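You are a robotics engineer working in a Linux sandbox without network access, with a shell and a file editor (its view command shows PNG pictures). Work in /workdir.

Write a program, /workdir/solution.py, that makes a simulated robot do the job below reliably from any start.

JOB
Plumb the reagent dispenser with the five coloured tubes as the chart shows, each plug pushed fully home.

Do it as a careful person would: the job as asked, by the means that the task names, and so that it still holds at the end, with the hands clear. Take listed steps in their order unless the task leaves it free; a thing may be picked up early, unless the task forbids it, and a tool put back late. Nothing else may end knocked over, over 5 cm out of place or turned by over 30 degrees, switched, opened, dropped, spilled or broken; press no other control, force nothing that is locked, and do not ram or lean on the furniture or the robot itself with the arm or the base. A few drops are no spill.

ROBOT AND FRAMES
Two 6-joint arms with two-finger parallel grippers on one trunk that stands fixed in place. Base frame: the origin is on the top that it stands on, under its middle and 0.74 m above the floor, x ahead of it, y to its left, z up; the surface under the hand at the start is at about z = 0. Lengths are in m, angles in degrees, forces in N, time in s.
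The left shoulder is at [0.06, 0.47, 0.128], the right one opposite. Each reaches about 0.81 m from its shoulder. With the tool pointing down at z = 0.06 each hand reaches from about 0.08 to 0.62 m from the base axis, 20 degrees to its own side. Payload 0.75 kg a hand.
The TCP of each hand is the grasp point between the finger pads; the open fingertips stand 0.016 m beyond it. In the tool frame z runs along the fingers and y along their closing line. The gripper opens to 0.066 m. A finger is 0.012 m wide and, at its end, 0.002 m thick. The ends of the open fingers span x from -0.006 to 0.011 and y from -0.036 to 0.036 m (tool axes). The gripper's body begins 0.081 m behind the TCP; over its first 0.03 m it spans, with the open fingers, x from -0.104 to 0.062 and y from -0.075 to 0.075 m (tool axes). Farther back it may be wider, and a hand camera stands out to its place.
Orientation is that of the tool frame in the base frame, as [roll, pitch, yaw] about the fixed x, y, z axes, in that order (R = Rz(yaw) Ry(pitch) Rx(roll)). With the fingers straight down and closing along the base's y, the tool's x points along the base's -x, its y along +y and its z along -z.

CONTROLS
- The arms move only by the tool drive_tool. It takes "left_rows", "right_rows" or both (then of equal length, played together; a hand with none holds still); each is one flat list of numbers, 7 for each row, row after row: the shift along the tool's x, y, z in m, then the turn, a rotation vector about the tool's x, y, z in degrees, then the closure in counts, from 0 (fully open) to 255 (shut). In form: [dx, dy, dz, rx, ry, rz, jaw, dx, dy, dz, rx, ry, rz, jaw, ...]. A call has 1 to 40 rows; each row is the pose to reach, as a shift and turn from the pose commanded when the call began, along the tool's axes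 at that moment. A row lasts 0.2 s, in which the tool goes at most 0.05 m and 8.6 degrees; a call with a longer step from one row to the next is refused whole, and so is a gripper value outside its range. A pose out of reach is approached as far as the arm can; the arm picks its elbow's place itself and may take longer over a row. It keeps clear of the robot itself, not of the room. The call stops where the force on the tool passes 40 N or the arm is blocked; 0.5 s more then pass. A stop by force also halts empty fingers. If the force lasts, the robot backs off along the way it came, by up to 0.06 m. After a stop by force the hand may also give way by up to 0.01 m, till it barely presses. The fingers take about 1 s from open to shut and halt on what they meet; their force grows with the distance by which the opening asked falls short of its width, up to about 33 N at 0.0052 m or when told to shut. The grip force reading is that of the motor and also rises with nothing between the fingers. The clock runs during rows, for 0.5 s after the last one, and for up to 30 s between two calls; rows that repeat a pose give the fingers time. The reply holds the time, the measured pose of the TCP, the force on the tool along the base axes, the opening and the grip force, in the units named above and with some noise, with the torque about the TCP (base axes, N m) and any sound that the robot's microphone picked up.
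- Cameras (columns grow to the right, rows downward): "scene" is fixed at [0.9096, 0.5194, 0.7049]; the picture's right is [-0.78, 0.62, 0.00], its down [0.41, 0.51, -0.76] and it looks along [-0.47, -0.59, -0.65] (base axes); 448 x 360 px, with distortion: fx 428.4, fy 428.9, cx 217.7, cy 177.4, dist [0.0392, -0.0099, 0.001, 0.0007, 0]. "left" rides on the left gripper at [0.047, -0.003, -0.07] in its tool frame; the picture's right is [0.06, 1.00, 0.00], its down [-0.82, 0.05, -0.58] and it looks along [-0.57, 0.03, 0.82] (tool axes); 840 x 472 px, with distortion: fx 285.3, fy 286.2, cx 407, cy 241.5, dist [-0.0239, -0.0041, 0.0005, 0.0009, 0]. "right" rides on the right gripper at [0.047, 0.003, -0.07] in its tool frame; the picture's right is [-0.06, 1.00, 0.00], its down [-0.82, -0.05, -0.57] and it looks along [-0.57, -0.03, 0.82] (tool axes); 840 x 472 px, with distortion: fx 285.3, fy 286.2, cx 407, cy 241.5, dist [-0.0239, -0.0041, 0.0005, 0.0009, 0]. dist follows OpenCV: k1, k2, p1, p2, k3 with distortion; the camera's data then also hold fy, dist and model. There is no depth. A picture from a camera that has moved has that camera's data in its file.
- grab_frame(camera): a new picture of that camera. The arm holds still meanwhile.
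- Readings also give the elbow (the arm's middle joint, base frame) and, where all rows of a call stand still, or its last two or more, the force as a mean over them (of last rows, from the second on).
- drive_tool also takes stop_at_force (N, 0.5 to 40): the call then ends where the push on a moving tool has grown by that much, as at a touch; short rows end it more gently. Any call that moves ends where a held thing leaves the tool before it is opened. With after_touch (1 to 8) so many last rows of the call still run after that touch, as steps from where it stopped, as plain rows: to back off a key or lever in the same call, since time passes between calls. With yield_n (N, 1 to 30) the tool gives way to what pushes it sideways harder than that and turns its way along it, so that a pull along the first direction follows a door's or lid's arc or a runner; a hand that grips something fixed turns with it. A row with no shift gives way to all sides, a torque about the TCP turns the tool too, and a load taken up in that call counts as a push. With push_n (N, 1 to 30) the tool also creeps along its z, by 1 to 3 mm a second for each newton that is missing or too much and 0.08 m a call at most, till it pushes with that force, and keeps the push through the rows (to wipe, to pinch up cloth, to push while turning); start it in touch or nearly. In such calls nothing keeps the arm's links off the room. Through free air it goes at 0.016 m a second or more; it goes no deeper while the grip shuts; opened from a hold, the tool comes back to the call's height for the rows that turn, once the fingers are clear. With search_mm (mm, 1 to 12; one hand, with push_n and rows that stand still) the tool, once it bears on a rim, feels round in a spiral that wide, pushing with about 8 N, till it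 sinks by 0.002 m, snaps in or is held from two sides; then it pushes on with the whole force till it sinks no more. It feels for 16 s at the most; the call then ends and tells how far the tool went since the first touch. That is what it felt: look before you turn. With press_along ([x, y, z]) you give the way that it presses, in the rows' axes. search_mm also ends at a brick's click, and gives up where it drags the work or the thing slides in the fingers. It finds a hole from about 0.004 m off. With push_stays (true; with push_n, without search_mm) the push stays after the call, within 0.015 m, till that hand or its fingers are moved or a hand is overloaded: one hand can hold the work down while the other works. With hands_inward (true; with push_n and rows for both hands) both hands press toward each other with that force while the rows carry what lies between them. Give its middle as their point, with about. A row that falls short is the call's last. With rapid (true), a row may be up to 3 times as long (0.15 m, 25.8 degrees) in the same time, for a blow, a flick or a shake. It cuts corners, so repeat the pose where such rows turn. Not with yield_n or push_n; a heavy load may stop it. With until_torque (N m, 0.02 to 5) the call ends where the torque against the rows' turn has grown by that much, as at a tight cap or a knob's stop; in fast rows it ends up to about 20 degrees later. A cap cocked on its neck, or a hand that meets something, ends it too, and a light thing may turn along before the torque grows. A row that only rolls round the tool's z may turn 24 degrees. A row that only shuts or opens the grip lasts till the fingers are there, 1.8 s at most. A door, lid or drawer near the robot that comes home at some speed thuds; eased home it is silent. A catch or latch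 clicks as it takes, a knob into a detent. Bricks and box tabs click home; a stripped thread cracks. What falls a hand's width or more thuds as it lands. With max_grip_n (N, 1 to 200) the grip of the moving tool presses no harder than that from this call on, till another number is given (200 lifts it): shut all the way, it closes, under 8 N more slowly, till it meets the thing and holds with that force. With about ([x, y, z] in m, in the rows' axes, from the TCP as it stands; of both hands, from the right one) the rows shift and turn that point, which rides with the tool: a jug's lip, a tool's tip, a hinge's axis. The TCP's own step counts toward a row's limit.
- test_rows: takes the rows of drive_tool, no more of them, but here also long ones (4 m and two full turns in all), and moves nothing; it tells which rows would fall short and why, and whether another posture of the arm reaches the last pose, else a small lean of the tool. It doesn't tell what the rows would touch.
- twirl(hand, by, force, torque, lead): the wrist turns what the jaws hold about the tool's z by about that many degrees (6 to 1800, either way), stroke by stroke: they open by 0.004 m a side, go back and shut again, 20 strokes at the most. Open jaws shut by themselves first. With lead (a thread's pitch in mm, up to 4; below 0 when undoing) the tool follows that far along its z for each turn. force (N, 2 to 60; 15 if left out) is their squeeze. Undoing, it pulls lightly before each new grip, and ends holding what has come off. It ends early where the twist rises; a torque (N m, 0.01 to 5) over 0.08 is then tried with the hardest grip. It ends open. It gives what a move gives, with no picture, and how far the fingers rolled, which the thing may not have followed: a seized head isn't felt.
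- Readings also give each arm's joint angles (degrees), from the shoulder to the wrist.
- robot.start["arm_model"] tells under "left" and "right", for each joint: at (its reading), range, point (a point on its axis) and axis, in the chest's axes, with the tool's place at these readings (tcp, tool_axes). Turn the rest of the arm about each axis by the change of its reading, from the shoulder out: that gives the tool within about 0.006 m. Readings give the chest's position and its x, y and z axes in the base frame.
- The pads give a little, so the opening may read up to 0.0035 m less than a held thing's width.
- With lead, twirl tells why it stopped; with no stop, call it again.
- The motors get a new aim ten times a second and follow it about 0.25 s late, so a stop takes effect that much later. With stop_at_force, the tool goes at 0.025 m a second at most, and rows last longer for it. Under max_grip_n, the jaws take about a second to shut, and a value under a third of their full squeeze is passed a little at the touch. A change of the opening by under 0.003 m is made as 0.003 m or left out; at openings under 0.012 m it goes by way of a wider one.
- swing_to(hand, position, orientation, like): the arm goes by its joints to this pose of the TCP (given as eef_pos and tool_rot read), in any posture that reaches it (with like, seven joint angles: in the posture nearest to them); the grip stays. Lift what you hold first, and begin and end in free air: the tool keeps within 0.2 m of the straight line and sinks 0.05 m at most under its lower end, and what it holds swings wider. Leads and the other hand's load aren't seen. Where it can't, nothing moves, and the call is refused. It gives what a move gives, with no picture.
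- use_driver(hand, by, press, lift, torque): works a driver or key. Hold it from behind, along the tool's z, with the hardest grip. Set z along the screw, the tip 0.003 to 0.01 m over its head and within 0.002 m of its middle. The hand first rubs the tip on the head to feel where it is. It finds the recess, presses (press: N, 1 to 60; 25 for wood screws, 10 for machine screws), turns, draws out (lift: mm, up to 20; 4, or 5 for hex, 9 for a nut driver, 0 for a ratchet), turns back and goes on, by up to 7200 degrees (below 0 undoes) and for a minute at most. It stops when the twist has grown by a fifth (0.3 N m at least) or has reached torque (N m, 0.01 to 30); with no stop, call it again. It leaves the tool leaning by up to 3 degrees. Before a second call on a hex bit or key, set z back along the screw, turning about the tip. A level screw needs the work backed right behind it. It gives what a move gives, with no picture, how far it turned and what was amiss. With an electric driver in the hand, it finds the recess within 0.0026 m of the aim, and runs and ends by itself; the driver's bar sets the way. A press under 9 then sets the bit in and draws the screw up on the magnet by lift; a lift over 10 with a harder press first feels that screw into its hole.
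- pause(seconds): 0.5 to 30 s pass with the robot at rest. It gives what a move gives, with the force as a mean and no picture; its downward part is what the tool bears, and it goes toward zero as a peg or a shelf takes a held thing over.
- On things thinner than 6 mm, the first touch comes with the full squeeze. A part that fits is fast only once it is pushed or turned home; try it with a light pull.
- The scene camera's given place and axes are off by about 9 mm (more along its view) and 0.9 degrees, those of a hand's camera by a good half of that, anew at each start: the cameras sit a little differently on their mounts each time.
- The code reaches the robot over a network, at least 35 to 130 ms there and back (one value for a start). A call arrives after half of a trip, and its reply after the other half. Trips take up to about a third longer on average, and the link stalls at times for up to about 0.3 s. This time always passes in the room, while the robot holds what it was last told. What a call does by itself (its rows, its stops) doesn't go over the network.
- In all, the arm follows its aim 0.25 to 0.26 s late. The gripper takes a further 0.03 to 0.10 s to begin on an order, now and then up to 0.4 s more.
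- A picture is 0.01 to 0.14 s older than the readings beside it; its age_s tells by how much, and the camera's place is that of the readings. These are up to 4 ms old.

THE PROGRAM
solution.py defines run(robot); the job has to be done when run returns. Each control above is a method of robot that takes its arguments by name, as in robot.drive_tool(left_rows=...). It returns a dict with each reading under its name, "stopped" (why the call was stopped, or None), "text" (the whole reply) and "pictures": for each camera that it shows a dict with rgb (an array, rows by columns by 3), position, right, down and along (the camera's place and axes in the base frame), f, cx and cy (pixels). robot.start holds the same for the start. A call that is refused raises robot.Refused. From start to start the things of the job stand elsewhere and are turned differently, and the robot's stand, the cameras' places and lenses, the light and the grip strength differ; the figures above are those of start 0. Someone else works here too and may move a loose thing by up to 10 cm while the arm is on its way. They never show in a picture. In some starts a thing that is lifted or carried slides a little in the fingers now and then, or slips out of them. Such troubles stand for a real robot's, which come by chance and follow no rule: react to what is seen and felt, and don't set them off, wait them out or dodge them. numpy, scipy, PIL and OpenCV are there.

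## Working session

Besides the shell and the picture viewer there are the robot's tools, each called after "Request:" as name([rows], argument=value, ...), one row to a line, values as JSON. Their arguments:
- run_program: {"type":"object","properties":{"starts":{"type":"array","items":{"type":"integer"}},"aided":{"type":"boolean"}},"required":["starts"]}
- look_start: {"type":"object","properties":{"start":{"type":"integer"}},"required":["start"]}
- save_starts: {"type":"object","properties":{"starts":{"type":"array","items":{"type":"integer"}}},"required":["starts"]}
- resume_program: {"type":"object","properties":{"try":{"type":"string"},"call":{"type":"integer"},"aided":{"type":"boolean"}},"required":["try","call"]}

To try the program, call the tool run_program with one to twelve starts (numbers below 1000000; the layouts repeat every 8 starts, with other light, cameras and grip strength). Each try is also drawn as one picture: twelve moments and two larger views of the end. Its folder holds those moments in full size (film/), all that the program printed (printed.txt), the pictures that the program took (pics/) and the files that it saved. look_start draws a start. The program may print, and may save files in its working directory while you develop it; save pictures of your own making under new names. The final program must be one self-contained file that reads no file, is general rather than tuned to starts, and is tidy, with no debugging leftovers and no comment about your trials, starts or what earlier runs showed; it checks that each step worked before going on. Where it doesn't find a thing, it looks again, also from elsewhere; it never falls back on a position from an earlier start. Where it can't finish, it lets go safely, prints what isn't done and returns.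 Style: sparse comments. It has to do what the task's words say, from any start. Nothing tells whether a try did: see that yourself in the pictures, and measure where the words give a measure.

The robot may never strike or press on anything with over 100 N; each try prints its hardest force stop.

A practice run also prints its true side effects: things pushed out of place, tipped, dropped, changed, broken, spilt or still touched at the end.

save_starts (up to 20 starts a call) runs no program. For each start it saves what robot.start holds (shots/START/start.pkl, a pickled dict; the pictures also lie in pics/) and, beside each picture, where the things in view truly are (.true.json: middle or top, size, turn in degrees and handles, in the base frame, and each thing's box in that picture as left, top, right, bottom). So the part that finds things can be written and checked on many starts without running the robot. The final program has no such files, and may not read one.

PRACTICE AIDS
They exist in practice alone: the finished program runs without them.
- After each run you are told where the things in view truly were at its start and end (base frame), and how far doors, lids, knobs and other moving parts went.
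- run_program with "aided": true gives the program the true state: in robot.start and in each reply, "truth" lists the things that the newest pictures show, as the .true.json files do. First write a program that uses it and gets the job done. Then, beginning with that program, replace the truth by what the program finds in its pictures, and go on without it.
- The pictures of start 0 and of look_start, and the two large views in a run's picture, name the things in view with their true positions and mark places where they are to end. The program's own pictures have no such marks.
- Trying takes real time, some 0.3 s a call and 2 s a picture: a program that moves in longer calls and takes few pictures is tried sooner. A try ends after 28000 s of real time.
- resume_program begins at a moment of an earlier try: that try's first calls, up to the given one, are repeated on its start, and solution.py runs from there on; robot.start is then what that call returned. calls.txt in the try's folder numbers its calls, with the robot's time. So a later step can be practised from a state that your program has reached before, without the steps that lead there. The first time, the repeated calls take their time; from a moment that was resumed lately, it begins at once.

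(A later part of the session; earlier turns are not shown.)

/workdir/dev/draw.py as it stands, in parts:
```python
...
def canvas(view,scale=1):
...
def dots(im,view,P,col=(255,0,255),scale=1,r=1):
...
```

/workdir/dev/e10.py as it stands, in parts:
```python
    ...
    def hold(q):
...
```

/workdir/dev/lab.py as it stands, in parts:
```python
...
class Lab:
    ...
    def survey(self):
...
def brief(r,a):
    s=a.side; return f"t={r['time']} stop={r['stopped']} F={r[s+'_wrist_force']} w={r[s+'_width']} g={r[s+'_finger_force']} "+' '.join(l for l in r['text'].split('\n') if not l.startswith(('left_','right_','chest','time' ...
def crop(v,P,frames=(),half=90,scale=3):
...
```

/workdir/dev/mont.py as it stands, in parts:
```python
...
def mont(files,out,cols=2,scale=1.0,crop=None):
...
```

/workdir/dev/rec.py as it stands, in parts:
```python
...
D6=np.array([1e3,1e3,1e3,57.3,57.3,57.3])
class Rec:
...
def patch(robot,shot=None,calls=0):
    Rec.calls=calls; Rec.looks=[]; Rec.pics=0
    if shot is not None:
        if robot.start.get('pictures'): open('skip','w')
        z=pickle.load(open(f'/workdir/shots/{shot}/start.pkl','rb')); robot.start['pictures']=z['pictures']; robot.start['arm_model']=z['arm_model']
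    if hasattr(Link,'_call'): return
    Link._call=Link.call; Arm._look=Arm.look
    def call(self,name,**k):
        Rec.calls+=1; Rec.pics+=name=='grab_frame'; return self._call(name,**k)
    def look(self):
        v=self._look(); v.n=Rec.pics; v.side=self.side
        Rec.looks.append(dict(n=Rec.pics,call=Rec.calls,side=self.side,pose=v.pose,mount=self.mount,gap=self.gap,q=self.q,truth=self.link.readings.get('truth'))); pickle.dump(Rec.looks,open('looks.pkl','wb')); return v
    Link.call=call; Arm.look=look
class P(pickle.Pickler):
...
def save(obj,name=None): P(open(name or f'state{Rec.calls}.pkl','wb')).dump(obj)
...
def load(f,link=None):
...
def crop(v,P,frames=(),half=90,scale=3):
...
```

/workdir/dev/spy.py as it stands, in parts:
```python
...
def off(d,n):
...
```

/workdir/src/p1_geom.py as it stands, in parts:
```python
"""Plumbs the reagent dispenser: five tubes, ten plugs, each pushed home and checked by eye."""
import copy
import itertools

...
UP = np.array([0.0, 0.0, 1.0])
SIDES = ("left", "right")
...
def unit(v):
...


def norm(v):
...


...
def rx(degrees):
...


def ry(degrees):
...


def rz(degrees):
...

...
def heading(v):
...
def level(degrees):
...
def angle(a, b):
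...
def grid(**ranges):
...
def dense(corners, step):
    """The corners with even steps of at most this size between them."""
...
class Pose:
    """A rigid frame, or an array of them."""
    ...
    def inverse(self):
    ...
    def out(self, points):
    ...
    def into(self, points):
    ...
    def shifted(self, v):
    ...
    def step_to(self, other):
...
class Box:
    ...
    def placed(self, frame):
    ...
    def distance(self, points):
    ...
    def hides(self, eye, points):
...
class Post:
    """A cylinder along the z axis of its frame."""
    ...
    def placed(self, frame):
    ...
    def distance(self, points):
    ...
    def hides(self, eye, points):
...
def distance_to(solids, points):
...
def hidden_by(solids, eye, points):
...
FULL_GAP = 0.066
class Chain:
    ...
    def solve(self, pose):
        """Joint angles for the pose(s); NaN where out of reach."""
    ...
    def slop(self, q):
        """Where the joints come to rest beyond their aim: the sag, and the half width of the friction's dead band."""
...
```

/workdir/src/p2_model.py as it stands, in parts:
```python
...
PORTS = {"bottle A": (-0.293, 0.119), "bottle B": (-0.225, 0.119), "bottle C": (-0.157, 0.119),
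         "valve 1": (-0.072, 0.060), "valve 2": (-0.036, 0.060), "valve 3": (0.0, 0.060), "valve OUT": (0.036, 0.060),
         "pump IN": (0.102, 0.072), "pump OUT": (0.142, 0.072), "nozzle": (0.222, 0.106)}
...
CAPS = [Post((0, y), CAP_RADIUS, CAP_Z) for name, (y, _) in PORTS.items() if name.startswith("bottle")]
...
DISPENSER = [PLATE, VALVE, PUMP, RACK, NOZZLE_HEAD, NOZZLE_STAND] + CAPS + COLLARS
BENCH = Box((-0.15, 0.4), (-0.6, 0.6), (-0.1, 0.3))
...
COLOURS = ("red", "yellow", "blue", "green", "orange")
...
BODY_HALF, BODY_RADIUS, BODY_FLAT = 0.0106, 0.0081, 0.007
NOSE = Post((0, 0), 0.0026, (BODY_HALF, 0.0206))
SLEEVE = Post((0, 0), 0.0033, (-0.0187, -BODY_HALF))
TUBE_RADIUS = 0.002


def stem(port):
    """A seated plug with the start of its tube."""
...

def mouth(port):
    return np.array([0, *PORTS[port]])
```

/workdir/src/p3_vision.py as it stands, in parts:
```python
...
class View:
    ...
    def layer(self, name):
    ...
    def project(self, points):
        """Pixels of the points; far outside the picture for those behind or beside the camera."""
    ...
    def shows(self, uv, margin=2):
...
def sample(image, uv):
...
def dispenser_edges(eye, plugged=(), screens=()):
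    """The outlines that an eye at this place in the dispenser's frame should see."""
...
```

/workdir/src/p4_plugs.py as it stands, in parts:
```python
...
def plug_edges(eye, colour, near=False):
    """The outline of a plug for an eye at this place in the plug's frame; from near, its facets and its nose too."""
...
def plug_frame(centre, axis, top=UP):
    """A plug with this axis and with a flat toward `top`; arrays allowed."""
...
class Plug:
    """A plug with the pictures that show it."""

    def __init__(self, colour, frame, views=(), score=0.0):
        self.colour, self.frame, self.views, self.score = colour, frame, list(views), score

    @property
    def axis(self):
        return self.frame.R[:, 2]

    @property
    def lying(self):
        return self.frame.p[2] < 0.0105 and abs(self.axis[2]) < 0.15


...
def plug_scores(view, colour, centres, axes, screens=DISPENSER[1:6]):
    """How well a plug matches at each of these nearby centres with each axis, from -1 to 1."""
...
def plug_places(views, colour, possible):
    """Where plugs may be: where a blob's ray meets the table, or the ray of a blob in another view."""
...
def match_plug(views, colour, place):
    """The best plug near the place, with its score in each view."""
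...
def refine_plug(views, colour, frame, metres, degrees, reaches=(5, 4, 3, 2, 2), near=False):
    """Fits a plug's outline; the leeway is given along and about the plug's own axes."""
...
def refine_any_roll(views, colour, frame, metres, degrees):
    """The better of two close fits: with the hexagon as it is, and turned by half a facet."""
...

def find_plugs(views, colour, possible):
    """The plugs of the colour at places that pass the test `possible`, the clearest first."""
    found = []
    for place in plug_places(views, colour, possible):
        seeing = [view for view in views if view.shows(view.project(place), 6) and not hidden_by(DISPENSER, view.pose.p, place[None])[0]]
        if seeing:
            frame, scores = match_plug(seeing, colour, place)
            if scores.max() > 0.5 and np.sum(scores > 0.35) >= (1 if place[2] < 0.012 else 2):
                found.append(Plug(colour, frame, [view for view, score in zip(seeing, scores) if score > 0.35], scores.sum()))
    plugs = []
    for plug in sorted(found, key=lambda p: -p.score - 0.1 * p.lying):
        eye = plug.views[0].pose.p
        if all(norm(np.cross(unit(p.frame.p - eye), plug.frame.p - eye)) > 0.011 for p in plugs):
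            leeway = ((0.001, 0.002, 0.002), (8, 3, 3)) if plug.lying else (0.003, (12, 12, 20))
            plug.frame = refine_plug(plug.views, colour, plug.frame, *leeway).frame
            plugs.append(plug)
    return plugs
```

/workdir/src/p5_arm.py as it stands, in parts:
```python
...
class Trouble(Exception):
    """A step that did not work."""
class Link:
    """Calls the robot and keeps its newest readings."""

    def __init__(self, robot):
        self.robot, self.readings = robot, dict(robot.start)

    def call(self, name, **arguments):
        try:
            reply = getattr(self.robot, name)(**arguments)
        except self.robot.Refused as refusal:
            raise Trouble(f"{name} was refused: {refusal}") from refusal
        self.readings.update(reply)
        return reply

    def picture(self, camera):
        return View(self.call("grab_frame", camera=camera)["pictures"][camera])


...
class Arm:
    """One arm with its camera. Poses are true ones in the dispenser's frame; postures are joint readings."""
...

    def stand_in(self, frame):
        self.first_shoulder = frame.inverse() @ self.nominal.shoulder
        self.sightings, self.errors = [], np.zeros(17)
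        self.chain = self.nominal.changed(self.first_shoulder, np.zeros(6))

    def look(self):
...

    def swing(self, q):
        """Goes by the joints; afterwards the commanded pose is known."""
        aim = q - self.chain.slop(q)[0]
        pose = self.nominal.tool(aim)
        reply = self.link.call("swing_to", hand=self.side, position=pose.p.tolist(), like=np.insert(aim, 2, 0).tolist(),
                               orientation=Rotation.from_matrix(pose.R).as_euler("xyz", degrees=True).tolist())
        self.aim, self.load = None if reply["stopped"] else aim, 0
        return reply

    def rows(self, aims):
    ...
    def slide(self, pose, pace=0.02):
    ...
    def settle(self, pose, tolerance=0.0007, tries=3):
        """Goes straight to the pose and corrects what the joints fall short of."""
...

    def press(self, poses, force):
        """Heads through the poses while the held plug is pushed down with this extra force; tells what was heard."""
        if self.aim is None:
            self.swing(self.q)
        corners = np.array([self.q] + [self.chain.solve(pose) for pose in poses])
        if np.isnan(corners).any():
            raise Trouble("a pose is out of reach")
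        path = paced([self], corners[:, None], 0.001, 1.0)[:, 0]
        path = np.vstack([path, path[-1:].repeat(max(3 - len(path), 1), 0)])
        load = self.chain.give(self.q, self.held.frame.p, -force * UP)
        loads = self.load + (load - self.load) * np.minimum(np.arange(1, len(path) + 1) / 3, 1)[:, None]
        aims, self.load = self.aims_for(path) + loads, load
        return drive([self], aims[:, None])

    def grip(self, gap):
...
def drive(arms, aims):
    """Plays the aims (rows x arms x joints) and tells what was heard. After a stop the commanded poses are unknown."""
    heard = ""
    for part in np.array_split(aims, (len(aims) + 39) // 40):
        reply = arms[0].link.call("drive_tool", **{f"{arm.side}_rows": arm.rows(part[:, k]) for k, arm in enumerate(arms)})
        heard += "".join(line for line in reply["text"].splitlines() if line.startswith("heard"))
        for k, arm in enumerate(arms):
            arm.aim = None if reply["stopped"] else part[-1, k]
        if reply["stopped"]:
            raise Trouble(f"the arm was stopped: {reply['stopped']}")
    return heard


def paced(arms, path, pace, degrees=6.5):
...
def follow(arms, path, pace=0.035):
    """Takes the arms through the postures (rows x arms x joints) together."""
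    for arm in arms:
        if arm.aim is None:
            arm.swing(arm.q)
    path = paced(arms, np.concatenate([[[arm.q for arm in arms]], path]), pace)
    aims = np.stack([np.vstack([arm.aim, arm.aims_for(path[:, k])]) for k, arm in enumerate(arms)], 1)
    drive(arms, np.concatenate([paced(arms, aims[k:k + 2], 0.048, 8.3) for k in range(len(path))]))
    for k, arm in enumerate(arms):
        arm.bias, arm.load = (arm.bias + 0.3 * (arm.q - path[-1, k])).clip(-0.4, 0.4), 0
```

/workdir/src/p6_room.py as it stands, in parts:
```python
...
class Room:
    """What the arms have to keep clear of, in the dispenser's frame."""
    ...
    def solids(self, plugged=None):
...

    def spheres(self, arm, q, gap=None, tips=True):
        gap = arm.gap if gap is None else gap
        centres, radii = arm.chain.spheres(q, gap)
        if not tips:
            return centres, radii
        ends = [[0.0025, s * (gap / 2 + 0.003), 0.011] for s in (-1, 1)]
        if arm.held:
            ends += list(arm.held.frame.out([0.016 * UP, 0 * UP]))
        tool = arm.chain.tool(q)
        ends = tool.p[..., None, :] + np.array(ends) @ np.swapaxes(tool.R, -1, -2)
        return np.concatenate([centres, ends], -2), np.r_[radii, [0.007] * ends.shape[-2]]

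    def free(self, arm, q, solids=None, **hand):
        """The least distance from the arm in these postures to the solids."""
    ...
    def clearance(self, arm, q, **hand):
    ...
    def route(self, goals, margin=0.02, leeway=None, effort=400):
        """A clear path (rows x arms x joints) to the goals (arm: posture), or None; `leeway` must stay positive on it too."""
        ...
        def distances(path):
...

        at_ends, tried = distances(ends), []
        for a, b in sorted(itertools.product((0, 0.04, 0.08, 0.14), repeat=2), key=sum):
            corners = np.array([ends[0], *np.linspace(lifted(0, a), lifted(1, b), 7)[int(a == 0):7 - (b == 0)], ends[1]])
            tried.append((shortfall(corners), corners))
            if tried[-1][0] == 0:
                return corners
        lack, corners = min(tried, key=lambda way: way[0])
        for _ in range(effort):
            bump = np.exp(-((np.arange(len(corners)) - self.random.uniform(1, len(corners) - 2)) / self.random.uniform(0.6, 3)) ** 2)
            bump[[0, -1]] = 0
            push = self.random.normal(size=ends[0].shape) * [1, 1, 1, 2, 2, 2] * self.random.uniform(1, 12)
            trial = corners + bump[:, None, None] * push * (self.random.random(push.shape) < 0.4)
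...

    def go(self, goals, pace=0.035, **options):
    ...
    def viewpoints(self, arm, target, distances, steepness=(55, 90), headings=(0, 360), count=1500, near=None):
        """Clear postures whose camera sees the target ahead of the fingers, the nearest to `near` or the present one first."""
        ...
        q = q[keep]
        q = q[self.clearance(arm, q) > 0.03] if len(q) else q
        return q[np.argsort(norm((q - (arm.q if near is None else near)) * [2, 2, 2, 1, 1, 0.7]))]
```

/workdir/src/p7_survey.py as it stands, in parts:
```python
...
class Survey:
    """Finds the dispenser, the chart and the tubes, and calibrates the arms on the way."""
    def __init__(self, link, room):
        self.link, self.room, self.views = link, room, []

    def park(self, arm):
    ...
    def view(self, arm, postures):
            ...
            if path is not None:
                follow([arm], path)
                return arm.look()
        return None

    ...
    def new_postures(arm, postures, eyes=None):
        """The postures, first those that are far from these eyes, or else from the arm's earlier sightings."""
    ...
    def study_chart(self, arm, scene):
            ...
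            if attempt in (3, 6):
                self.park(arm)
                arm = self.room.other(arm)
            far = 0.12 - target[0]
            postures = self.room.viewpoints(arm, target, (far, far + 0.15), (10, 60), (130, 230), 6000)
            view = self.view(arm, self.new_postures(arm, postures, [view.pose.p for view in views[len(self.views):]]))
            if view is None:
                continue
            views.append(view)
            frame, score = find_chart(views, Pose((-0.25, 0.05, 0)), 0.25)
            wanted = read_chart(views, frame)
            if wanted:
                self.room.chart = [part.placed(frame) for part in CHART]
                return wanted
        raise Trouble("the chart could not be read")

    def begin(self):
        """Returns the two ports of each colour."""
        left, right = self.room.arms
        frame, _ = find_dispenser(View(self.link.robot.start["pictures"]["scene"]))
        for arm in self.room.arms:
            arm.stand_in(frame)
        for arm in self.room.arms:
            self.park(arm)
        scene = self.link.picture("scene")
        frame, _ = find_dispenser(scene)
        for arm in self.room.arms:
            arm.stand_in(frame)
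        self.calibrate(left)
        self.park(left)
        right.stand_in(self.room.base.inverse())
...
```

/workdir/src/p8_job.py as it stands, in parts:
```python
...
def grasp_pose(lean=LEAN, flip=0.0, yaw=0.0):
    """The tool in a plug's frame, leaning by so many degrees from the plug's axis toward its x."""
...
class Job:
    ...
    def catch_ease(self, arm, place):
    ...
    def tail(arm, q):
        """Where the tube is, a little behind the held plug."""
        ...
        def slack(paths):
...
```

```bash
cd /workdir/dev; cat > t22.py <<'E'
from spy import *
job=off('028_start3',98); L,R=job.arms
print(L.chain.low,L.chain.high,L.chain.shoulder.p,[b.frame.p for b in job.room.chart])
for arm in (L,R):
  for y in (-.09,-.03,.03):
    place=np.array([.12,y*(1 if arm is L else -1),.075])
    ease,tools=job.catch_ease(arm,place); q=arm.chain.solve(tools); s=arm.chain.slack(q)
    print(arm.side,place)
    for k in np.nonzero(s>-20)[0][::2]:
        print('  ',HEADINGS[k],q[k].round(),s[k].round(),[round(float(job.room.free(arm,q[k],[so],gap=.03,tips=False)),3) for so in job.room.solids()[:5]])
E
python t22.py
```

```text
[-171. -100.   20. -171.   10. -171.] [171.  66. 174. 171. 122. 171.] [-0.3174  0.4675  0.1275] [array([-0.0845,  0.145 ,  0.    ]), array([-0.0845,  0.145 ,  0.    ])]
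left [ 0.12  -0.09   0.075]
   85.0 [ 42.  65.  24.  45.  63. -69.] 1.0 [0.051, 0.08, 0.287, -0.016, -0.013]
   95.0 [ 44.  54.  45.  45.  47. -68.] 12.0 [0.046, 0.08, 0.276, -0.015, 0.0]
   105.0 [ 46.  49.  55.  42.  35. -60.] 17.0 [0.047, 0.08, 0.266, -0.017, 0.009]
   115.0 [ 49.  46.  60.  31.  25. -44.] 15.0 [0.03, 0.08, 0.254, -0.021, 0.014]
   125.0 [ 52.  45.  63.   8.  19. -15.] 9.0 [0.017, 0.08, 0.24, -0.026, 0.014]
   135.0 [ 55.  45.  62. -22.  21.  21.] 11.0 [0.013, 0.08, 0.224, -0.03, 0.012]
   145.0 [ 58.  47.  59. -40.  28.  45.] 18.0 [0.019, 0.08, 0.208, -0.032, 0.006]
   155.0 [ 61.  51.  52. -47.  39.  57.] 15.0 [0.014, 0.08, 0.192, -0.027, -0.004]
   165.0 [ 63.  57.  39. -49.  52.  63.] 9.0 [0.004, 0.08, 0.177, -0.03, -0.018]
left [ 0.12  -0.03   0.075]
   70.0 [ 35.  69.  16.  50.  81. -81.] -4.0 [0.04, 0.08, 0.32, -0.007, -0.002]
   80.0 [ 36.  54.  46.  52.  63. -86.] 12.0 [0.042, 0.08, 0.311, 0.002, 0.012]
   90.0 [ 38.  47.  60.  54.  51. -84.] 19.0 [0.048, 0.08, 0.303, 0.004, 0.024]
   100.0 [ 40.  42.  69.  54.  39. -80.] 24.0 [0.046, 0.08, 0.293, 0.003, 0.031]
   110.0 [ 43.  39.  75.  52.  27. -72.] 17.0 [0.051, 0.08, 0.283, 0.003, 0.033]
   120.0 [ 46.  37.  79.  42.  17. -55.] 7.0 [0.04, 0.08, 0.272, 0.004, 0.033]
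   130.0 [ 49.  36.  80.   5.  11. -12.] 1.0 [0.036, 0.08, 0.257, 0.004, 0.032]
   140.0 [ 53.  36.  79. -39.  15.  40.] 5.0 [0.031, 0.08, 0.242, 0.001, 0.029]
   150.0 [ 56.  38.  76. -54.  25.  62.] 15.0 [0.023, 0.08, 0.224, -0.005, 0.024]
   160.0 [ 59.  41.  71. -57.  36.  71.] 25.0 [0.016, 0.08, 0.207, -0.014, 0.016]
   170.0 [ 61.  45.  62. -57.  47.  76.] 21.0 [0.02, 0.08, 0.192, -0.023, 0.007]
   180.0 [ 63.  51.  50. -56.  60.  79.] 15.0 [0.019, 0.08, 0.18, -0.025, -0.005]
   190.0 [ 64.  62.  30. -54.  75.  77.] 4.0 [0.014, 0.08, 0.17, -0.035, -0.029]
left [0.12  0.03  0.075]
   60.0 [ 30.  65.  23.  51.  91. -93.] 1.0 [0.064, 0.08, 0.346, 0.01, 0.012]
   70.0 [ 30.  52.  49.  53.  75. -97.] 14.0 [0.05, 0.08, 0.339, 0.018, 0.025]
   80.0 [ 31.  45.  63.  55.  63. -96.] 21.0 [0.052, 0.08, 0.332, 0.02, 0.036]
   90.0 [ 33.  39.  73.  58.  51. -95.] 27.0 [0.048, 0.08, 0.325, 0.021, 0.042]
   100.0 [ 35.  35.  81.  61.  40. -92.] 30.0 [0.046, 0.08, 0.316, 0.023, 0.046]
   110.0 [ 37.  32.  87.  63.  29. -87.] 19.0 [0.044, 0.08, 0.306, 0.027, 0.048]
   120.0 [ 41.  30.  91.  62.  18. -79.] 8.0 [0.036, 0.08, 0.296, 0.029, 0.048]
   130.0 [ 44.  28.  93.  42.   7. -51.] -3.0 [0.025, 0.08, 0.283, 0.03, 0.047]
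   140.0 [ 48.  28.  93. -45.   8.  44.] -2.0 [0.019, 0.08, 0.269, 0.028, 0.045]
   150.0 [ 51.  30.  91. -65.  18.  72.] 8.0 [0.017, 0.08, 0.25, 0.023, 0.041]
   160.0 [ 55.  32.  87. -67.  29.  80.] 19.0 [0.021, 0.08, 0.231, 0.015, 0.035]
   170.0 [ 57.  35.  81. -64.  40.  85.] 30.0 [0.025, 0.08, 0.214, 0.004, 0.028]
   180.0 [ 59.  39.  73. -61.  51.  88.] 27.0 [0.024, 0.08, 0.201, -0.009, 0.019]
   190.0 [ 61.  45.  63. -58.  63.  89.] 21.0 [0.025, 0.08, 0.192, -0.023, 0.008]
   200.0 [ 62.  52.  49. -56.  75.  90.] 14.0 [0.025, 0.08, 0.186, -0.025, -0.007]
   210.0 [ 62.  66.  23. -55.  91.  86.] 0.0 [0.029, 0.08, 0.18, -0.035, -0.038]
right [0.12  0.09  0.075]
   190.0 [ 64.  64.  25. -49.  61.  65.] 2.0 [0.018, 0.08, 0.165, 0.038, 0.049]
   200.0 [ 62.  54.  45. -48.  46.  64.] 12.0 [0.026, 0.08, 0.18, 0.062, 0.068]
   210.0 [ 59.  49.  54. -44.  34.  55.] 17.0 [0.029, 0.08, 0.196, 0.082, 0.087]
   220.0 [ 57.  47.  60. -33.  25.  38.] 15.0 [0.031, 0.08, 0.212, 0.102, 0.108]
   230.0 [54. 46. 62. -8. 20.  7.] 10.0 [0.036, 0.08, 0.228, 0.122, 0.128]
   240.0 [ 50.  46.  61.  21.  22. -27.] 12.0 [0.042, 0.08, 0.243, 0.141, 0.149]
   250.0 [ 48.  48.  57.  37.  30. -49.] 18.0 [0.035, 0.08, 0.256, 0.149, 0.168]
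   260.0 [ 45.  52.  49.  43.  41. -61.] 14.0 [0.03, 0.08, 0.267, 0.159, 0.18]
   270.0 [ 43.  59.  36.  45.  54. -66.] 7.0 [0.023, 0.08, 0.278, 0.171, 0.184]
right [0.12  0.03  0.075]
   170.0 [ 64.  63.  27. -54.  76.  80.] 3.0 [0.025, 0.08, 0.166, 0.04, 0.049]
   180.0 [ 63.  52.  49. -56.  61.  82.] 14.0 [0.024, 0.08, 0.177, 0.059, 0.064]
   190.0 [ 61.  46.  61. -57.  48.  80.] 20.0 [0.025, 0.08, 0.189, 0.074, 0.079]
   200.0 [ 59.  41.  70. -58.  36.  75.] 25.0 [0.025, 0.08, 0.204, 0.09, 0.094]
   210.0 [ 56.  38.  75. -54.  25.  65.] 15.0 [0.029, 0.08, 0.221, 0.106, 0.113]
   220.0 [ 53.  37.  78. -39.  16.  43.] 6.0 [0.031, 0.08, 0.238, 0.126, 0.135]
   230.0 [49. 36. 79.  4. 12. -7.] 2.0 [0.031, 0.08, 0.253, 0.137, 0.157]
   240.0 [ 46.  37.  78.  41.  18. -50.] 8.0 [0.026, 0.08, 0.267, 0.142, 0.179]
   250.0 [ 43.  39.  74.  51.  28. -68.] 18.0 [0.031, 0.08, 0.279, 0.15, 0.199]
   260.0 [ 40.  42.  68.  54.  39. -76.] 24.0 [0.039, 0.08, 0.289, 0.16, 0.216]
   270.0 [ 38.  47.  59.  53.  51. -80.] 19.0 [0.045, 0.08, 0.299, 0.172, 0.222]
   280.0 [ 37.  54.  46.  51.  64. -82.] 12.0 [0.041, 0.08, 0.307, 0.186, 0.222]
right [ 0.12  -0.03   0.075]
   150.0 [ 62.  68.  18. -55.  93.  88.] -2.0 [0.023, 0.08, 0.176, 0.046, 0.063]
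   160.0 [ 62.  53.  48. -56.  76.  93.] 13.0 [0.016, 0.08, 0.182, 0.065, 0.07]
   170.0 [ 61.  45.  62. -59.  64.  93.] 21.0 [0.02, 0.08, 0.189, 0.074, 0.08]
   180.0 [ 59.  40.  72. -62.  52.  91.] 26.0 [0.019, 0.08, 0.198, 0.083, 0.089]
   190.0 [ 57.  35.  81. -65.  41.  88.] 31.0 [0.014, 0.08, 0.211, 0.094, 0.101]
   200.0 [ 55.  32.  87. -67.  29.  84.] 19.0 [0.008, 0.08, 0.227, 0.108, 0.118]
   210.0 [ 52.  30.  91. -65.  18.  75.] 8.0 [0.015, 0.08, 0.246, 0.125, 0.14]
   220.0 [ 48.  29.  93. -46.   8.  48.] -2.0 [0.006, 0.08, 0.264, 0.135, 0.163]
   230.0 [ 44.  29.  93.  40.   8. -46.] -2.0 [0.005, 0.08, 0.279, 0.138, 0.187]
   240.0 [ 41.  30.  91.  61.  18. -75.] 8.0 [0.016, 0.08, 0.291, 0.143, 0.212]
   250.0 [ 37.  32.  87.  63.  29. -83.] 19.0 [0.023, 0.08, 0.302, 0.152, 0.225]
   260.0 [ 35.  35.  81.  61.  40. -88.] 30.0 [0.017, 0.08, 0.311, 0.164, 0.238]
   270.0 [ 33.  40.  73.  58.  52. -91.] 26.0 [0.023, 0.08, 0.32, 0.179, 0.251]
   280.0 [ 31.  45.  62.  55.  63. -93.] 21.0 [0.035, 0.08, 0.328, 0.195, 0.258]
   290.0 [ 31.  53.  48.  52.  76. -93.] 13.0 [0.046, 0.08, 0.335, 0.205, 0.252]
   300.0 [ 30.  66.  21.  51.  92. -88.] -0.0 [0.028, 0.08, 0.342, 0.21, 0.246]
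```

```bash
cd /workdir/dev; cat > t22.py <<'E'
from spy import *
job=off('028_start3',98); L,R=job.arms
ys=np.arange(-.12,.121,.03); print(ys)
for holder,catcher in ((R,L),(L,R)):
  print('holder',holder.side)
  for z in (.06,.09,.12,.15):
    for x in (.09,.12,.15):
      row=[]
      for y in ys:
        place=np.array([x,y,z]); n=(job.catch_ease(catcher,place)[0]>.01).sum()
        g=grid(yaw=np.arange(0,360,15),rise=(0,20,40,55))
        raised=(.388+.0007*g['rise'])[:,None]*UP+.06*level(g['yaw'])
        tools=plug_frame(place+raised,(rz(g['yaw'])@ry(-g['rise']))[...,0])@grasp_pose()
        s=holder.chain.slack(holder.chain.solve(tools)); k=s.argmax()
        row.append(f"{n:2d}/{max(s[k],-9):3.0f}r{g['rise'][k]:2.0f}")
      print(z,x,' '.join(row))
E
python t22.py
```

```text
[-0.12 -0.09 -0.06 -0.03  0.    0.03  0.06  0.09  0.12]
holder right
0.06 0.09  0/ 39r55  0/ 34r55  0/ 31r55  0/ 22r55  9/ 16r55 13/  3r55 14/ -9r 0 15/ -9r 0  9/ -9r 0
0.06 0.12  0/ 33r55  0/ 27r55  0/ 22r55  0/ 18r55  9/  1r55 12/ -9r 0 13/ -9r 0 15/ -9r 0 16/ -9r 0
0.06 0.15  0/ 24r55  0/ 24r55  0/ 16r55  0/  1r55  6/ -9r 0 10/ -9r 0 14/ -9r 0 18/ -9r 0 19/ -9r 0
0.09 0.09  0/ 34r55  0/ 31r55  0/ 19r55  6/ 19r55 14/  0r55 20/ -9r 0 23/ -9r 0 25/ -9r 0 26/ -9r 0
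0.09 0.12  0/ 26r55  0/ 22r55  0/ 19r55  0/ -6r55 12/ -9r 0 16/ -9r 0 19/ -9r 0 22/ -9r 0 25/ -9r 0
0.09 0.15  0/ 22r55  0/ 16r55  0/ -1r55  0/ -9r 0 10/ -9r 0 13/ -9r 0 16/ -9r 0 19/ -9r 0 22/ -9r 0
0.12 0.09  0/ 29r55  0/ 24r55  3/ 15r55 12/ -5r55 18/ -9r 0 22/ -9r 0 24/ -9r 0 27/ -9r 0 29/ -9r 0
0.12 0.12  0/ 21r55  0/ 15r55  0/ -6r55  7/ -9r 0 16/ -9r 0 19/ -9r 0 21/ -9r 0 23/ -9r 0 26/ -9r 0
0.12 0.15  0/  9r55  0/ -9r 0  0/ -9r 0  0/ -9r 0 15/ -9r 0 17/ -9r 0 19/ -9r 0 21/ -9r 0 24/ -9r 0
0.15 0.09  0/ 18r55  0/  9r55  7/ -9r 0 15/ -9r 0 21/ -9r 0 24/ -9r 0 25/ -9r 0 27/ -9r 0 31/ -9r 0
0.15 0.12  0/  6r55  0/ -9r 0  0/ -9r 0 10/ -9r 0 19/ -9r 0 22/ -9r 0 24/ -9r 0 25/ -9r 0 28/ -9r 0
0.15 0.15  0/ -9r 0  0/ -9r 0  0/ -9r 0  0/ -9r 0 16/ -9r 0 20/ -9r 0 23/ -9r 0 24/ -9r 0 25/ -9r 0
holder left
0.06 0.09  7/ -9r 0  6/ -9r 0  5/ -9r 0  4/  3r55  6/ 17r55  9/ 23r55 10/ 32r55  9/ 34r55  6/ 39r55
0.06 0.12  9/ -9r 0  8/ -9r 0  7/ -9r 0 11/ -9r 0 20/  3r55 17/ 17r55 16/ 23r55 15/ 27r55  9/ 34r55
0.06 0.15 14/ -9r 0 17/ -9r 0 22/ -9r 0 21/ -9r 0 18/ -9r 0 18/  3r55 16/ 17r55 12/ 25r55  5/ 24r55
0.09 0.09 14/ -9r 0 15/ -9r 0 17/ -9r 0 21/ -9r 0 23/  1r55 23/ 19r55 20/ 20r55 19/ 31r55 15/ 34r55
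0.09 0.12 17/ -9r 0 19/ -9r 0 21/ -9r 0 24/ -9r 0 22/ -9r 0 21/ -2r55 19/ 19r55 16/ 23r55 11/ 26r55
0.09 0.15 23/ -9r 0 26/ -9r 0 25/ -9r 0 22/ -9r 0 20/ -9r 0 20/ -9r 0 17/  3r55 13/ 12r55  6/ 23r55
0.12 0.09 20/ -9r 0 17/ -9r 0 30/ -9r 0 28/ -9r 0 26/ -9r 0 25/ -9r55 22/ 15r55 19/ 24r55 15/ 29r55
0.12 0.12 23/ -9r 0 30/ -9r 0 28/ -9r 0 26/ -9r 0 26/ -9r 0 23/ -9r 0 19/ -2r55 16/ 11r55 11/ 21r55
0.12 0.15 30/ -9r 0 28/ -9r 0 25/ -9r 0 26/ -9r 0 23/ -9r 0 20/ -9r 0 16/ -9r 0 11/ -9r 0  5/ 13r55
0.15 0.09 31/ -9r 0 31/ -9r 0 30/ -9r 0 30/ -9r 0 27/ -9r 0 25/ -9r 0 22/ -9r 0 17/ 10r55 13/ 18r55
0.15 0.12 33/ -9r 0 31/ -9r 0 30/ -9r 0 27/ -9r 0 24/ -9r 0 22/ -9r 0 19/ -9r 0 14/ -9r 0  9/  7r55
0.15 0.15 30/ -9r 0 30/ -9r 0 27/ -9r 0 25/ -9r 0 21/ -9r 0 18/ -9r 0 15/ -9r 0 11/ -9r 0  0/ -9r 0
```

```bash
cd /workdir/dev; cat > t22.py <<'E'
from spy import *
job=off('028_start3',98); L,R=job.arms
ys=np.arange(-.09,.121,.03); print(ys)
g=grid(yaw=np.arange(-90,91,15),pitch=(-15,0,15,30),roll=np.arange(-150,151,30))
Rs=rz(g['yaw'])@ry(90+g['pitch'])@rz(g['roll']+180*0)
held=grasp_pose().inverse(); print(held.R[:,2],(ry(90)@held.R)[:,2],(ry(90)@rz(180)@held.R)[:,2])
for holder,catcher in ((R,L),):
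  print('holder',holder.side)
  for z in (.06,.09,.12):
    for x in (.09,.12,.15):
      row=[]
      for y in ys:
        place=np.array([x,y,z]); n=(job.catch_ease(catcher,place)[0]>.01).sum()
        ax=Rs@held.R[:,2]; th=np.radians(angle(ax,UP))/2
        raised=(.431-.15*(1-np.cos(th)))[:,None]*UP+.12*np.sin(th)[:,None]*level(heading(ax))
        tools=Pose(place+raised-Rs@held.p,Rs)
        s=holder.chain.slack(holder.chain.solve(tools)); k=s.argmax()
        row.append(f"{n:2d}/{max(s[k],-9):3.0f}({g['pitch'][k]:3.0f},{g['roll'][k]:4.0f})")
      print(z,x,' '.join(row))
E
python t22.py
```

```text
[-0.09 -0.06 -0.03  0.    0.03  0.06  0.09  0.12]
[0.7986 0.     0.6018] [ 0.6018  0.     -0.7986] [0.6018 0.     0.7986]
holder right
0.06 0.09  0/ 52(  0, -60)  0/ 48(-15,-120)  0/ 47(-15, -90)  9/ 41(-15, -90) 13/ 36(-15,  90) 14/ 28(-15, -90) 15/ 16(-15,-120)  9/ -9(-15,-150)
0.06 0.12  0/ 51(-15,  90)  0/ 47(-15,  90)  0/ 43(-15,  90)  9/ 37(-15,  60) 12/ 28(-15, -90) 13/ 17(-15, -90) 15/ -0(-15, -90) 16/ -9(-15,-150)
0.06 0.15  0/ 45(-15,  90)  0/ 41(-15,  90)  0/ 37(-15, -60)  6/ 26(-15,  60) 10/ 21(-15, -90) 14/  6(-15, -90) 18/ -9(-15,-150) 19/ -9(-15,-150)
0.09 0.09  0/ 51(-15, -60)  0/ 46(-15,-120)  6/ 45(-15, -60) 14/ 37(-15,  90) 20/ 30(-15, -90) 23/ 17(-15, -90) 25/  3(-15,  90) 26/ -9(-15,-150)
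0.09 0.12  0/ 49(-15,  90)  0/ 44(-15,  60)  0/ 38(-15,  60) 12/ 29(-15,  60) 16/ 22(-15, -90) 19/ 10(-15, -90) 22/ -9(-15,-150) 25/ -9(-15,-150)
0.09 0.15  0/ 42(-15,  60)  0/ 38(-15, -90)  0/ 29(-15, -60) 10/ 22(-15, -90) 13/ 11(-15,  90) 16/ -9(-15,-150) 19/ -9(-15,-150) 22/ -9(-15,-150)
0.12 0.09  0/ 46(-15,  90)  3/ 43(-15, -90) 12/ 38(-15,  90) 18/ 31(-15,  60) 22/ 21(-15, -60) 24/ 10(-15, -90) 27/ -9(-15,-150) 29/ -9(-15,-150)
0.12 0.12  0/ 44(-15,  60)  0/ 38(-15, -60)  7/ 30(-15,  60) 16/ 25(-15, -90) 19/ 13(-15,  90) 21/ -9(-15,-150) 23/ -9(-15,-150) 26/ -9(-15,-150)
0.12 0.15  0/ 35(-15, -90)  0/ 31(-15, -60)  0/ 24(-15,  90) 15/ 12(-15,  90) 17/ -9(-15,-150) 19/ -9(-15,-150) 21/ -9(-15,-150) 24/ -9(-15,-150)
```

```bash
cd /workdir; cp -r src tmp/src_v1; python - <<'E'
import re
def sub(f,a,b,n=1):
    s=open(f).read(); assert s.count(a)>=1,(f,a); open(f,'w').write(s.replace(a,b) if n==0 else s.replace(a,b,n))
# model
sub('src/p2_model.py','''def mouth(port):
    return np.array([0, *PORTS[port]])''','''def mouth(port):
    return np.array([0, *PORTS[port]])


def arch(a, b):
    """The space in which a tube between two ports may stand."""
    middle = (mouth(a) + mouth(b)) / 2
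    return Post((0, 0), 0.11, np.array([-0.5, 0.5]) * abs(PORTS[a][0] - PORTS[b][0]), Pose(middle + 0.02 * UP, rx(90)))''')
# plugs
sub('src/p4_plugs.py','''    """A plug with the pictures that show it."""

    def __init__(self, colour, frame, views=(), score=0.0):
        self.colour, self.frame, self.views, self.score = colour, frame, list(views), score
''','''    """`clutter` tells how much of other tubes lies where fingers would close on the plug."""

    def __init__(self, colour, frame, clutter=0.0):
        self.colour, self.frame, self.clutter = colour, frame, clutter
''')
s=open('src/p4_plugs.py').read()
s=s[:s.index('def find_plugs')]+'''def clutter(view, colour, frame):
    g = grid(y=np.arange(-18, 19, 1.5), z=np.arange(-12, 13, 2))
    points = frame.out(0.001 * np.c_[np.full(len(g["y"]), -4), g["y"], g["z"]])
    own = Post((0, 0), BODY_RADIUS + 0.002, (-0.02, 0.02), frame).hides(view.pose.p, points)
    uv = view.project(points)
    return sum(np.mean((sample(view.layer(name), uv) > 0.5) & ~(own & (name == colour))) for name in COLOURS)


def find_plugs(views, colour, possible, screens):
    """The plugs of the colour at places that pass the test `possible` and aren't behind the screens, the clearest first."""
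    found = []
    for place in plug_places(views, colour, possible):
        seeing = [view for view in views if view.shows(view.project(place), 6) and not hidden_by(screens, view.pose.p, place[None])[0]]
        if seeing:
            frame, scores = match_plug(seeing, colour, place)
            if scores.max() > 0.5 and np.sum(scores > 0.35) >= (1 if place[2] < 0.012 else 2):
                found.append((scores.sum(), Plug(colour, frame), [view for view, score in zip(seeing, scores) if score > 0.35]))
    plugs = []
    for _, plug, seeing in sorted(found, key=lambda item: -item[0] - 0.1 * item[1].lying):
        eye = seeing[0].pose.p
        if all(norm(np.cross(unit(p.frame.p - eye), plug.frame.p - eye)) > 0.011 for p in plugs):
            leeway = ((0.001, 0.002, 0.002), (8, 3, 3)) if plug.lying else (0.003, (12, 12, 20))
            frame = refine_plug(seeing, colour, plug.frame, *leeway).frame
            plugs.append(Plug(colour, frame, min(clutter(view, colour, frame) for view in seeing)))
    return plugs


def follow_plug(plug, view):
    """The plug as one more picture shows it, or None if it has gone."""
    g = grid(x=np.arange(-12, 13, 2), y=np.arange(-12, 13, 2))
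    shifts = 0.001 * np.c_[g["x"], g["y"]] @ (np.eye(3)[:2] if plug.lying else view.pose.R.T[:2])
    centres = plug.frame.p + shifts[np.argsort(norm(shifts))]
    axes = (rz(np.array([0, -10, 10, -20, 20]) * plug.lying) @ plug.frame.R)[..., 2]
    scores = plug_scores(view, plug.colour, centres, axes)
    i, j = np.unravel_index(np.argmax(scores), scores.shape)
    if scores[i, j] < 0.35:
        return None
    if plug.lying:
        start = plug_frame(centres[i] * [1, 1, 0] + BODY_FLAT * UP, axes[j] * [1, 1, 0])
        return Plug(plug.colour, refine_plug([view], plug.colour, start, (0.0005, 0.003, 0.003), (8, 1, 3), (8, 6, 4, 3, 2)).frame)
    return Plug(plug.colour, refine_any_roll([view], plug.colour, Pose(centres[i], plug.frame.R), 0.005, (4, 4, 20)).frame)


def seat_frame(port, degrees):
    """The frame of a plug that is home in the port, with its x toward this heading."""
    x = level(degrees)
    return plug_frame(mouth(port) + BODY_HALF * UP + 0 * x, 0 * x - UP, x)


def standing_height(view, port, colour):
    """How far the plug in the port is from being home, or None if the picture shows none there."""
    seat = seat_frame(port, heading(view.pose.p - mouth(port)))
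    centres = seat.p + 0.001 * np.arange(10)[:, None] * UP
    scores = plug_scores(view, colour, centres, -UP[None])
    fit = refine_any_roll([view], colour, Pose(centres[np.argmax(scores)], seat.R), (0.0003, 0.0003, 0.003), (1, 1, 20))
    return fit.frame.p[2] - seat.p[2] if scores.max() > 0.3 and fit.share > 0.3 else None
'''
open('src/p4_plugs.py','w').write(s)
# arm
sub('src/p5_arm.py','''    """Calls the robot and keeps its newest readings."""

    def __init__(self, robot):
        self.robot, self.readings = robot, dict(robot.start)
''','''    """Calls the robot; keeps its newest readings and what it has heard."""

    def __init__(self, robot):
        self.robot, self.readings, self.heard = robot, dict(robot.start), ""
''')
sub('src/p5_arm.py','''        self.readings.update(reply)
''','''        self.readings.update(reply)
        self.heard += "".join(line for line in reply["text"].splitlines() if line.startswith("heard"))
''')
sub('src/p5_arm.py','''    def swing(self, q):
        """Goes by the joints; afterwards the commanded pose is known."""
        aim = q - self.chain.slop(q)[0]
        pose = self.nominal.tool(aim)
        reply = self.link.call("swing_to", hand=self.side, position=pose.p.tolist(), like=np.insert(aim, 2, 0).tolist(),
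                               orientation=Rotation.from_matrix(pose.R).as_euler("xyz", degrees=True).tolist())
        self.aim, self.load = None if reply["stopped"] else aim, 0
        return reply
''','''    def anchor(self):
        """Rows count from the commanded pose; where that is unknown, the present one is commanded."""
        if self.aim is None:
            self.aim, self.load = self.q - self.chain.slop(self.q)[0], 0
            pose = self.nominal.tool(self.aim)
            with contextlib.suppress(Trouble):
                self.link.call("swing_to", hand=self.side, position=pose.p.tolist(), like=np.insert(self.aim, 2, 0).tolist(),
                               orientation=Rotation.from_matrix(pose.R).as_euler("xyz", degrees=True).tolist())
''')
sub('src/p5_arm.py','''extra force; tells what was heard."""
        if self.aim is None:
            self.swing(self.q)
        corners = np.array([self.q] + [self.chain.solve(pose) for pose in poses])
''','''extra force."""
        self.anchor()
        corners = np.array([self.q, self.chain.solve(pose)])
''')
sub('src/p5_arm.py','''    def press(self, poses, force):
        """Heads through the poses while''','''    def press(self, pose, force):
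        """Heads for the pose while''')
sub('src/p5_arm.py','        return drive([self], aims[:, None])','        drive([self], aims[:, None])')
sub('src/p5_arm.py','''        if self.aim is None:
            self.swing(self.q)
        jaw =''','''        self.anchor()
        jaw =''')
sub('src/p5_arm.py','''joints) and tells what was heard. After a stop the commanded poses are unknown."""
    heard = ""
''','''joints). After a stop the commanded poses are unknown."""
''')
sub('src/p5_arm.py','''        heard += "".join(line for line in reply["text"].splitlines() if line.startswith("heard"))
        for k''','''        for k''')
sub('src/p5_arm.py','''}")
    return heard
''','''}")
''')
sub('src/p5_arm.py','''        if arm.aim is None:
            arm.swing(arm.q)
''','''        arm.anchor()
''')
sub('src/p5_arm.py','''    def stand_in(self, frame):''','''    def tail(self, q):
        """Where the tube is, a little behind the held plug."""
        return (self.chain.tool(q) @ self.held.frame @ Pose(TAIL)).p

    def stand_in(self, frame):''')
sub('src/p2_model.py','TUBE_RADIUS = 0.002\n','TUBE_RADIUS, TAIL = 0.002, -0.035 * UP\n')
sub('src/p1_geom.py','import copy\n','import collections\nimport contextlib\nimport copy\n')
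# room
sub('src/p6_room.py','''    def spheres(self, arm, q, gap=None, tips=True):''','''    def screens(self):
        return DISPENSER + [part for port in self.plugged for part in stem(port)] + self.chart

    def arches(self):
        """The fitted tubes; they give way, so they are kept clear of only where that can be done."""
        return [arch(a, b) for a, b in itertools.combinations(self.plugged, 2) if self.plugged[a] == self.plugged[b]]

    def on_bench(self, place):
        return BENCH.distance(place) < 0 and distance_to(DISPENSER[1:6], place) > 0.003 and distance_to(CAPS + self.chart, place) > 0.006

    def spheres(self, arm, q, gap=None, tips=True):''')
sub('src/p6_room.py','''        at_ends, tried = distances(ends), []
''','''        def brushing(corners):
            path = dense(corners, 3.0)
            return sum(np.maximum(-self.free(arm, path[:, k], self.arches()), 0).sum() for k, arm in enumerate(arms))

        at_ends, tried, clear = distances(ends), [], []
''')
sub('src/p6_room.py','''            if tried[-1][0] == 0:
                return corners
        lack''','''            if tried[-1][0] == 0:
                clear.append((brushing(corners), a + b, corners))
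                if clear[-1][0] == 0:
                    break
        if clear:
            return min(clear, key=lambda way: way[0] + 0.1 * way[1])[2]
        lack''')
sub('src/p6_room.py','''        q = q[self.clearance(arm, q) > 0.03] if len(q) else q''','''        q = q[(self.clearance(arm, q) > 0.03) & (self.free(arm, q, self.arches()) > 0)] if len(q) else q''')
# survey
sub('src/p7_survey.py','''        self.link, self.room, self.views = link, room, []''','''        self.link, self.room, self.views, self.plugs = link, room, [], {}''')
sub('src/p7_survey.py','''                follow([arm], path)
                return''','''                follow([arm], path)
                arm.grip(FULL_GAP)
                return''')
sub('src/p7_survey.py','''            self.park(arm)
        return wanted
''','''            self.park(arm)
        self.plugs = {colour: self.plugs_in(self.views, colour) for colour in COLOURS}
        self.views = []
        return wanted

    def plugs_in(self, views, colour):
        return find_plugs(views, colour, self.room.on_bench, self.room.screens())[:2]

    def look_at(self, target, earlier):
        """A picture of the target by the nearer arm, from elsewhere than the earlier views; None if there's no way."""
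        for arm in sorted(self.room.arms, key=lambda a: norm(a.chain.shoulder.p - target)):
            self.park(self.room.other(arm))
            postures = self.room.viewpoints(arm, target, (0.22, 0.32), (50, 90), count=2500)
            view = self.view(arm, self.new_postures(arm, postures, [view.pose.p for view in earlier]))
            if view is not None:
                return view
        return None

    def search(self, colour, guess):
        """Looks over the bench, first around the guess; yields the loose plugs of the colour as the pictures come."""
        spots = [np.array([x, y, 0.01]) for x in (0.14, -0.06) for y in (-0.33, -0.11, 0.11, 0.33)]
        views = []
        for target in [guess, guess] + sorted(spots, key=lambda spot: norm(spot - guess)):
            view = self.look_at(target, views)
            if view is not None:
                views = views[-2:] + [view]
                if len(views) > 1:
                    yield self.plugs_in(views, colour)
''')
E
cat > src/p8_plan.py <<'E'


# ---------------------------------------------------------------- choosing poses

PAD = np.array([0.0025, 0, 0.0125])
LEAN = 53.0
HOVER = 0.0145
HEADINGS = np.arange(0, 360, 5.0)


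def grasp_pose(lean=LEAN, flip=0.0, yaw=0.0):
    """The tool in a plug's frame, leaning by so many degrees from the plug's axis toward its x."""
    R = rx(yaw) @ ry(-lean) @ rz(flip)
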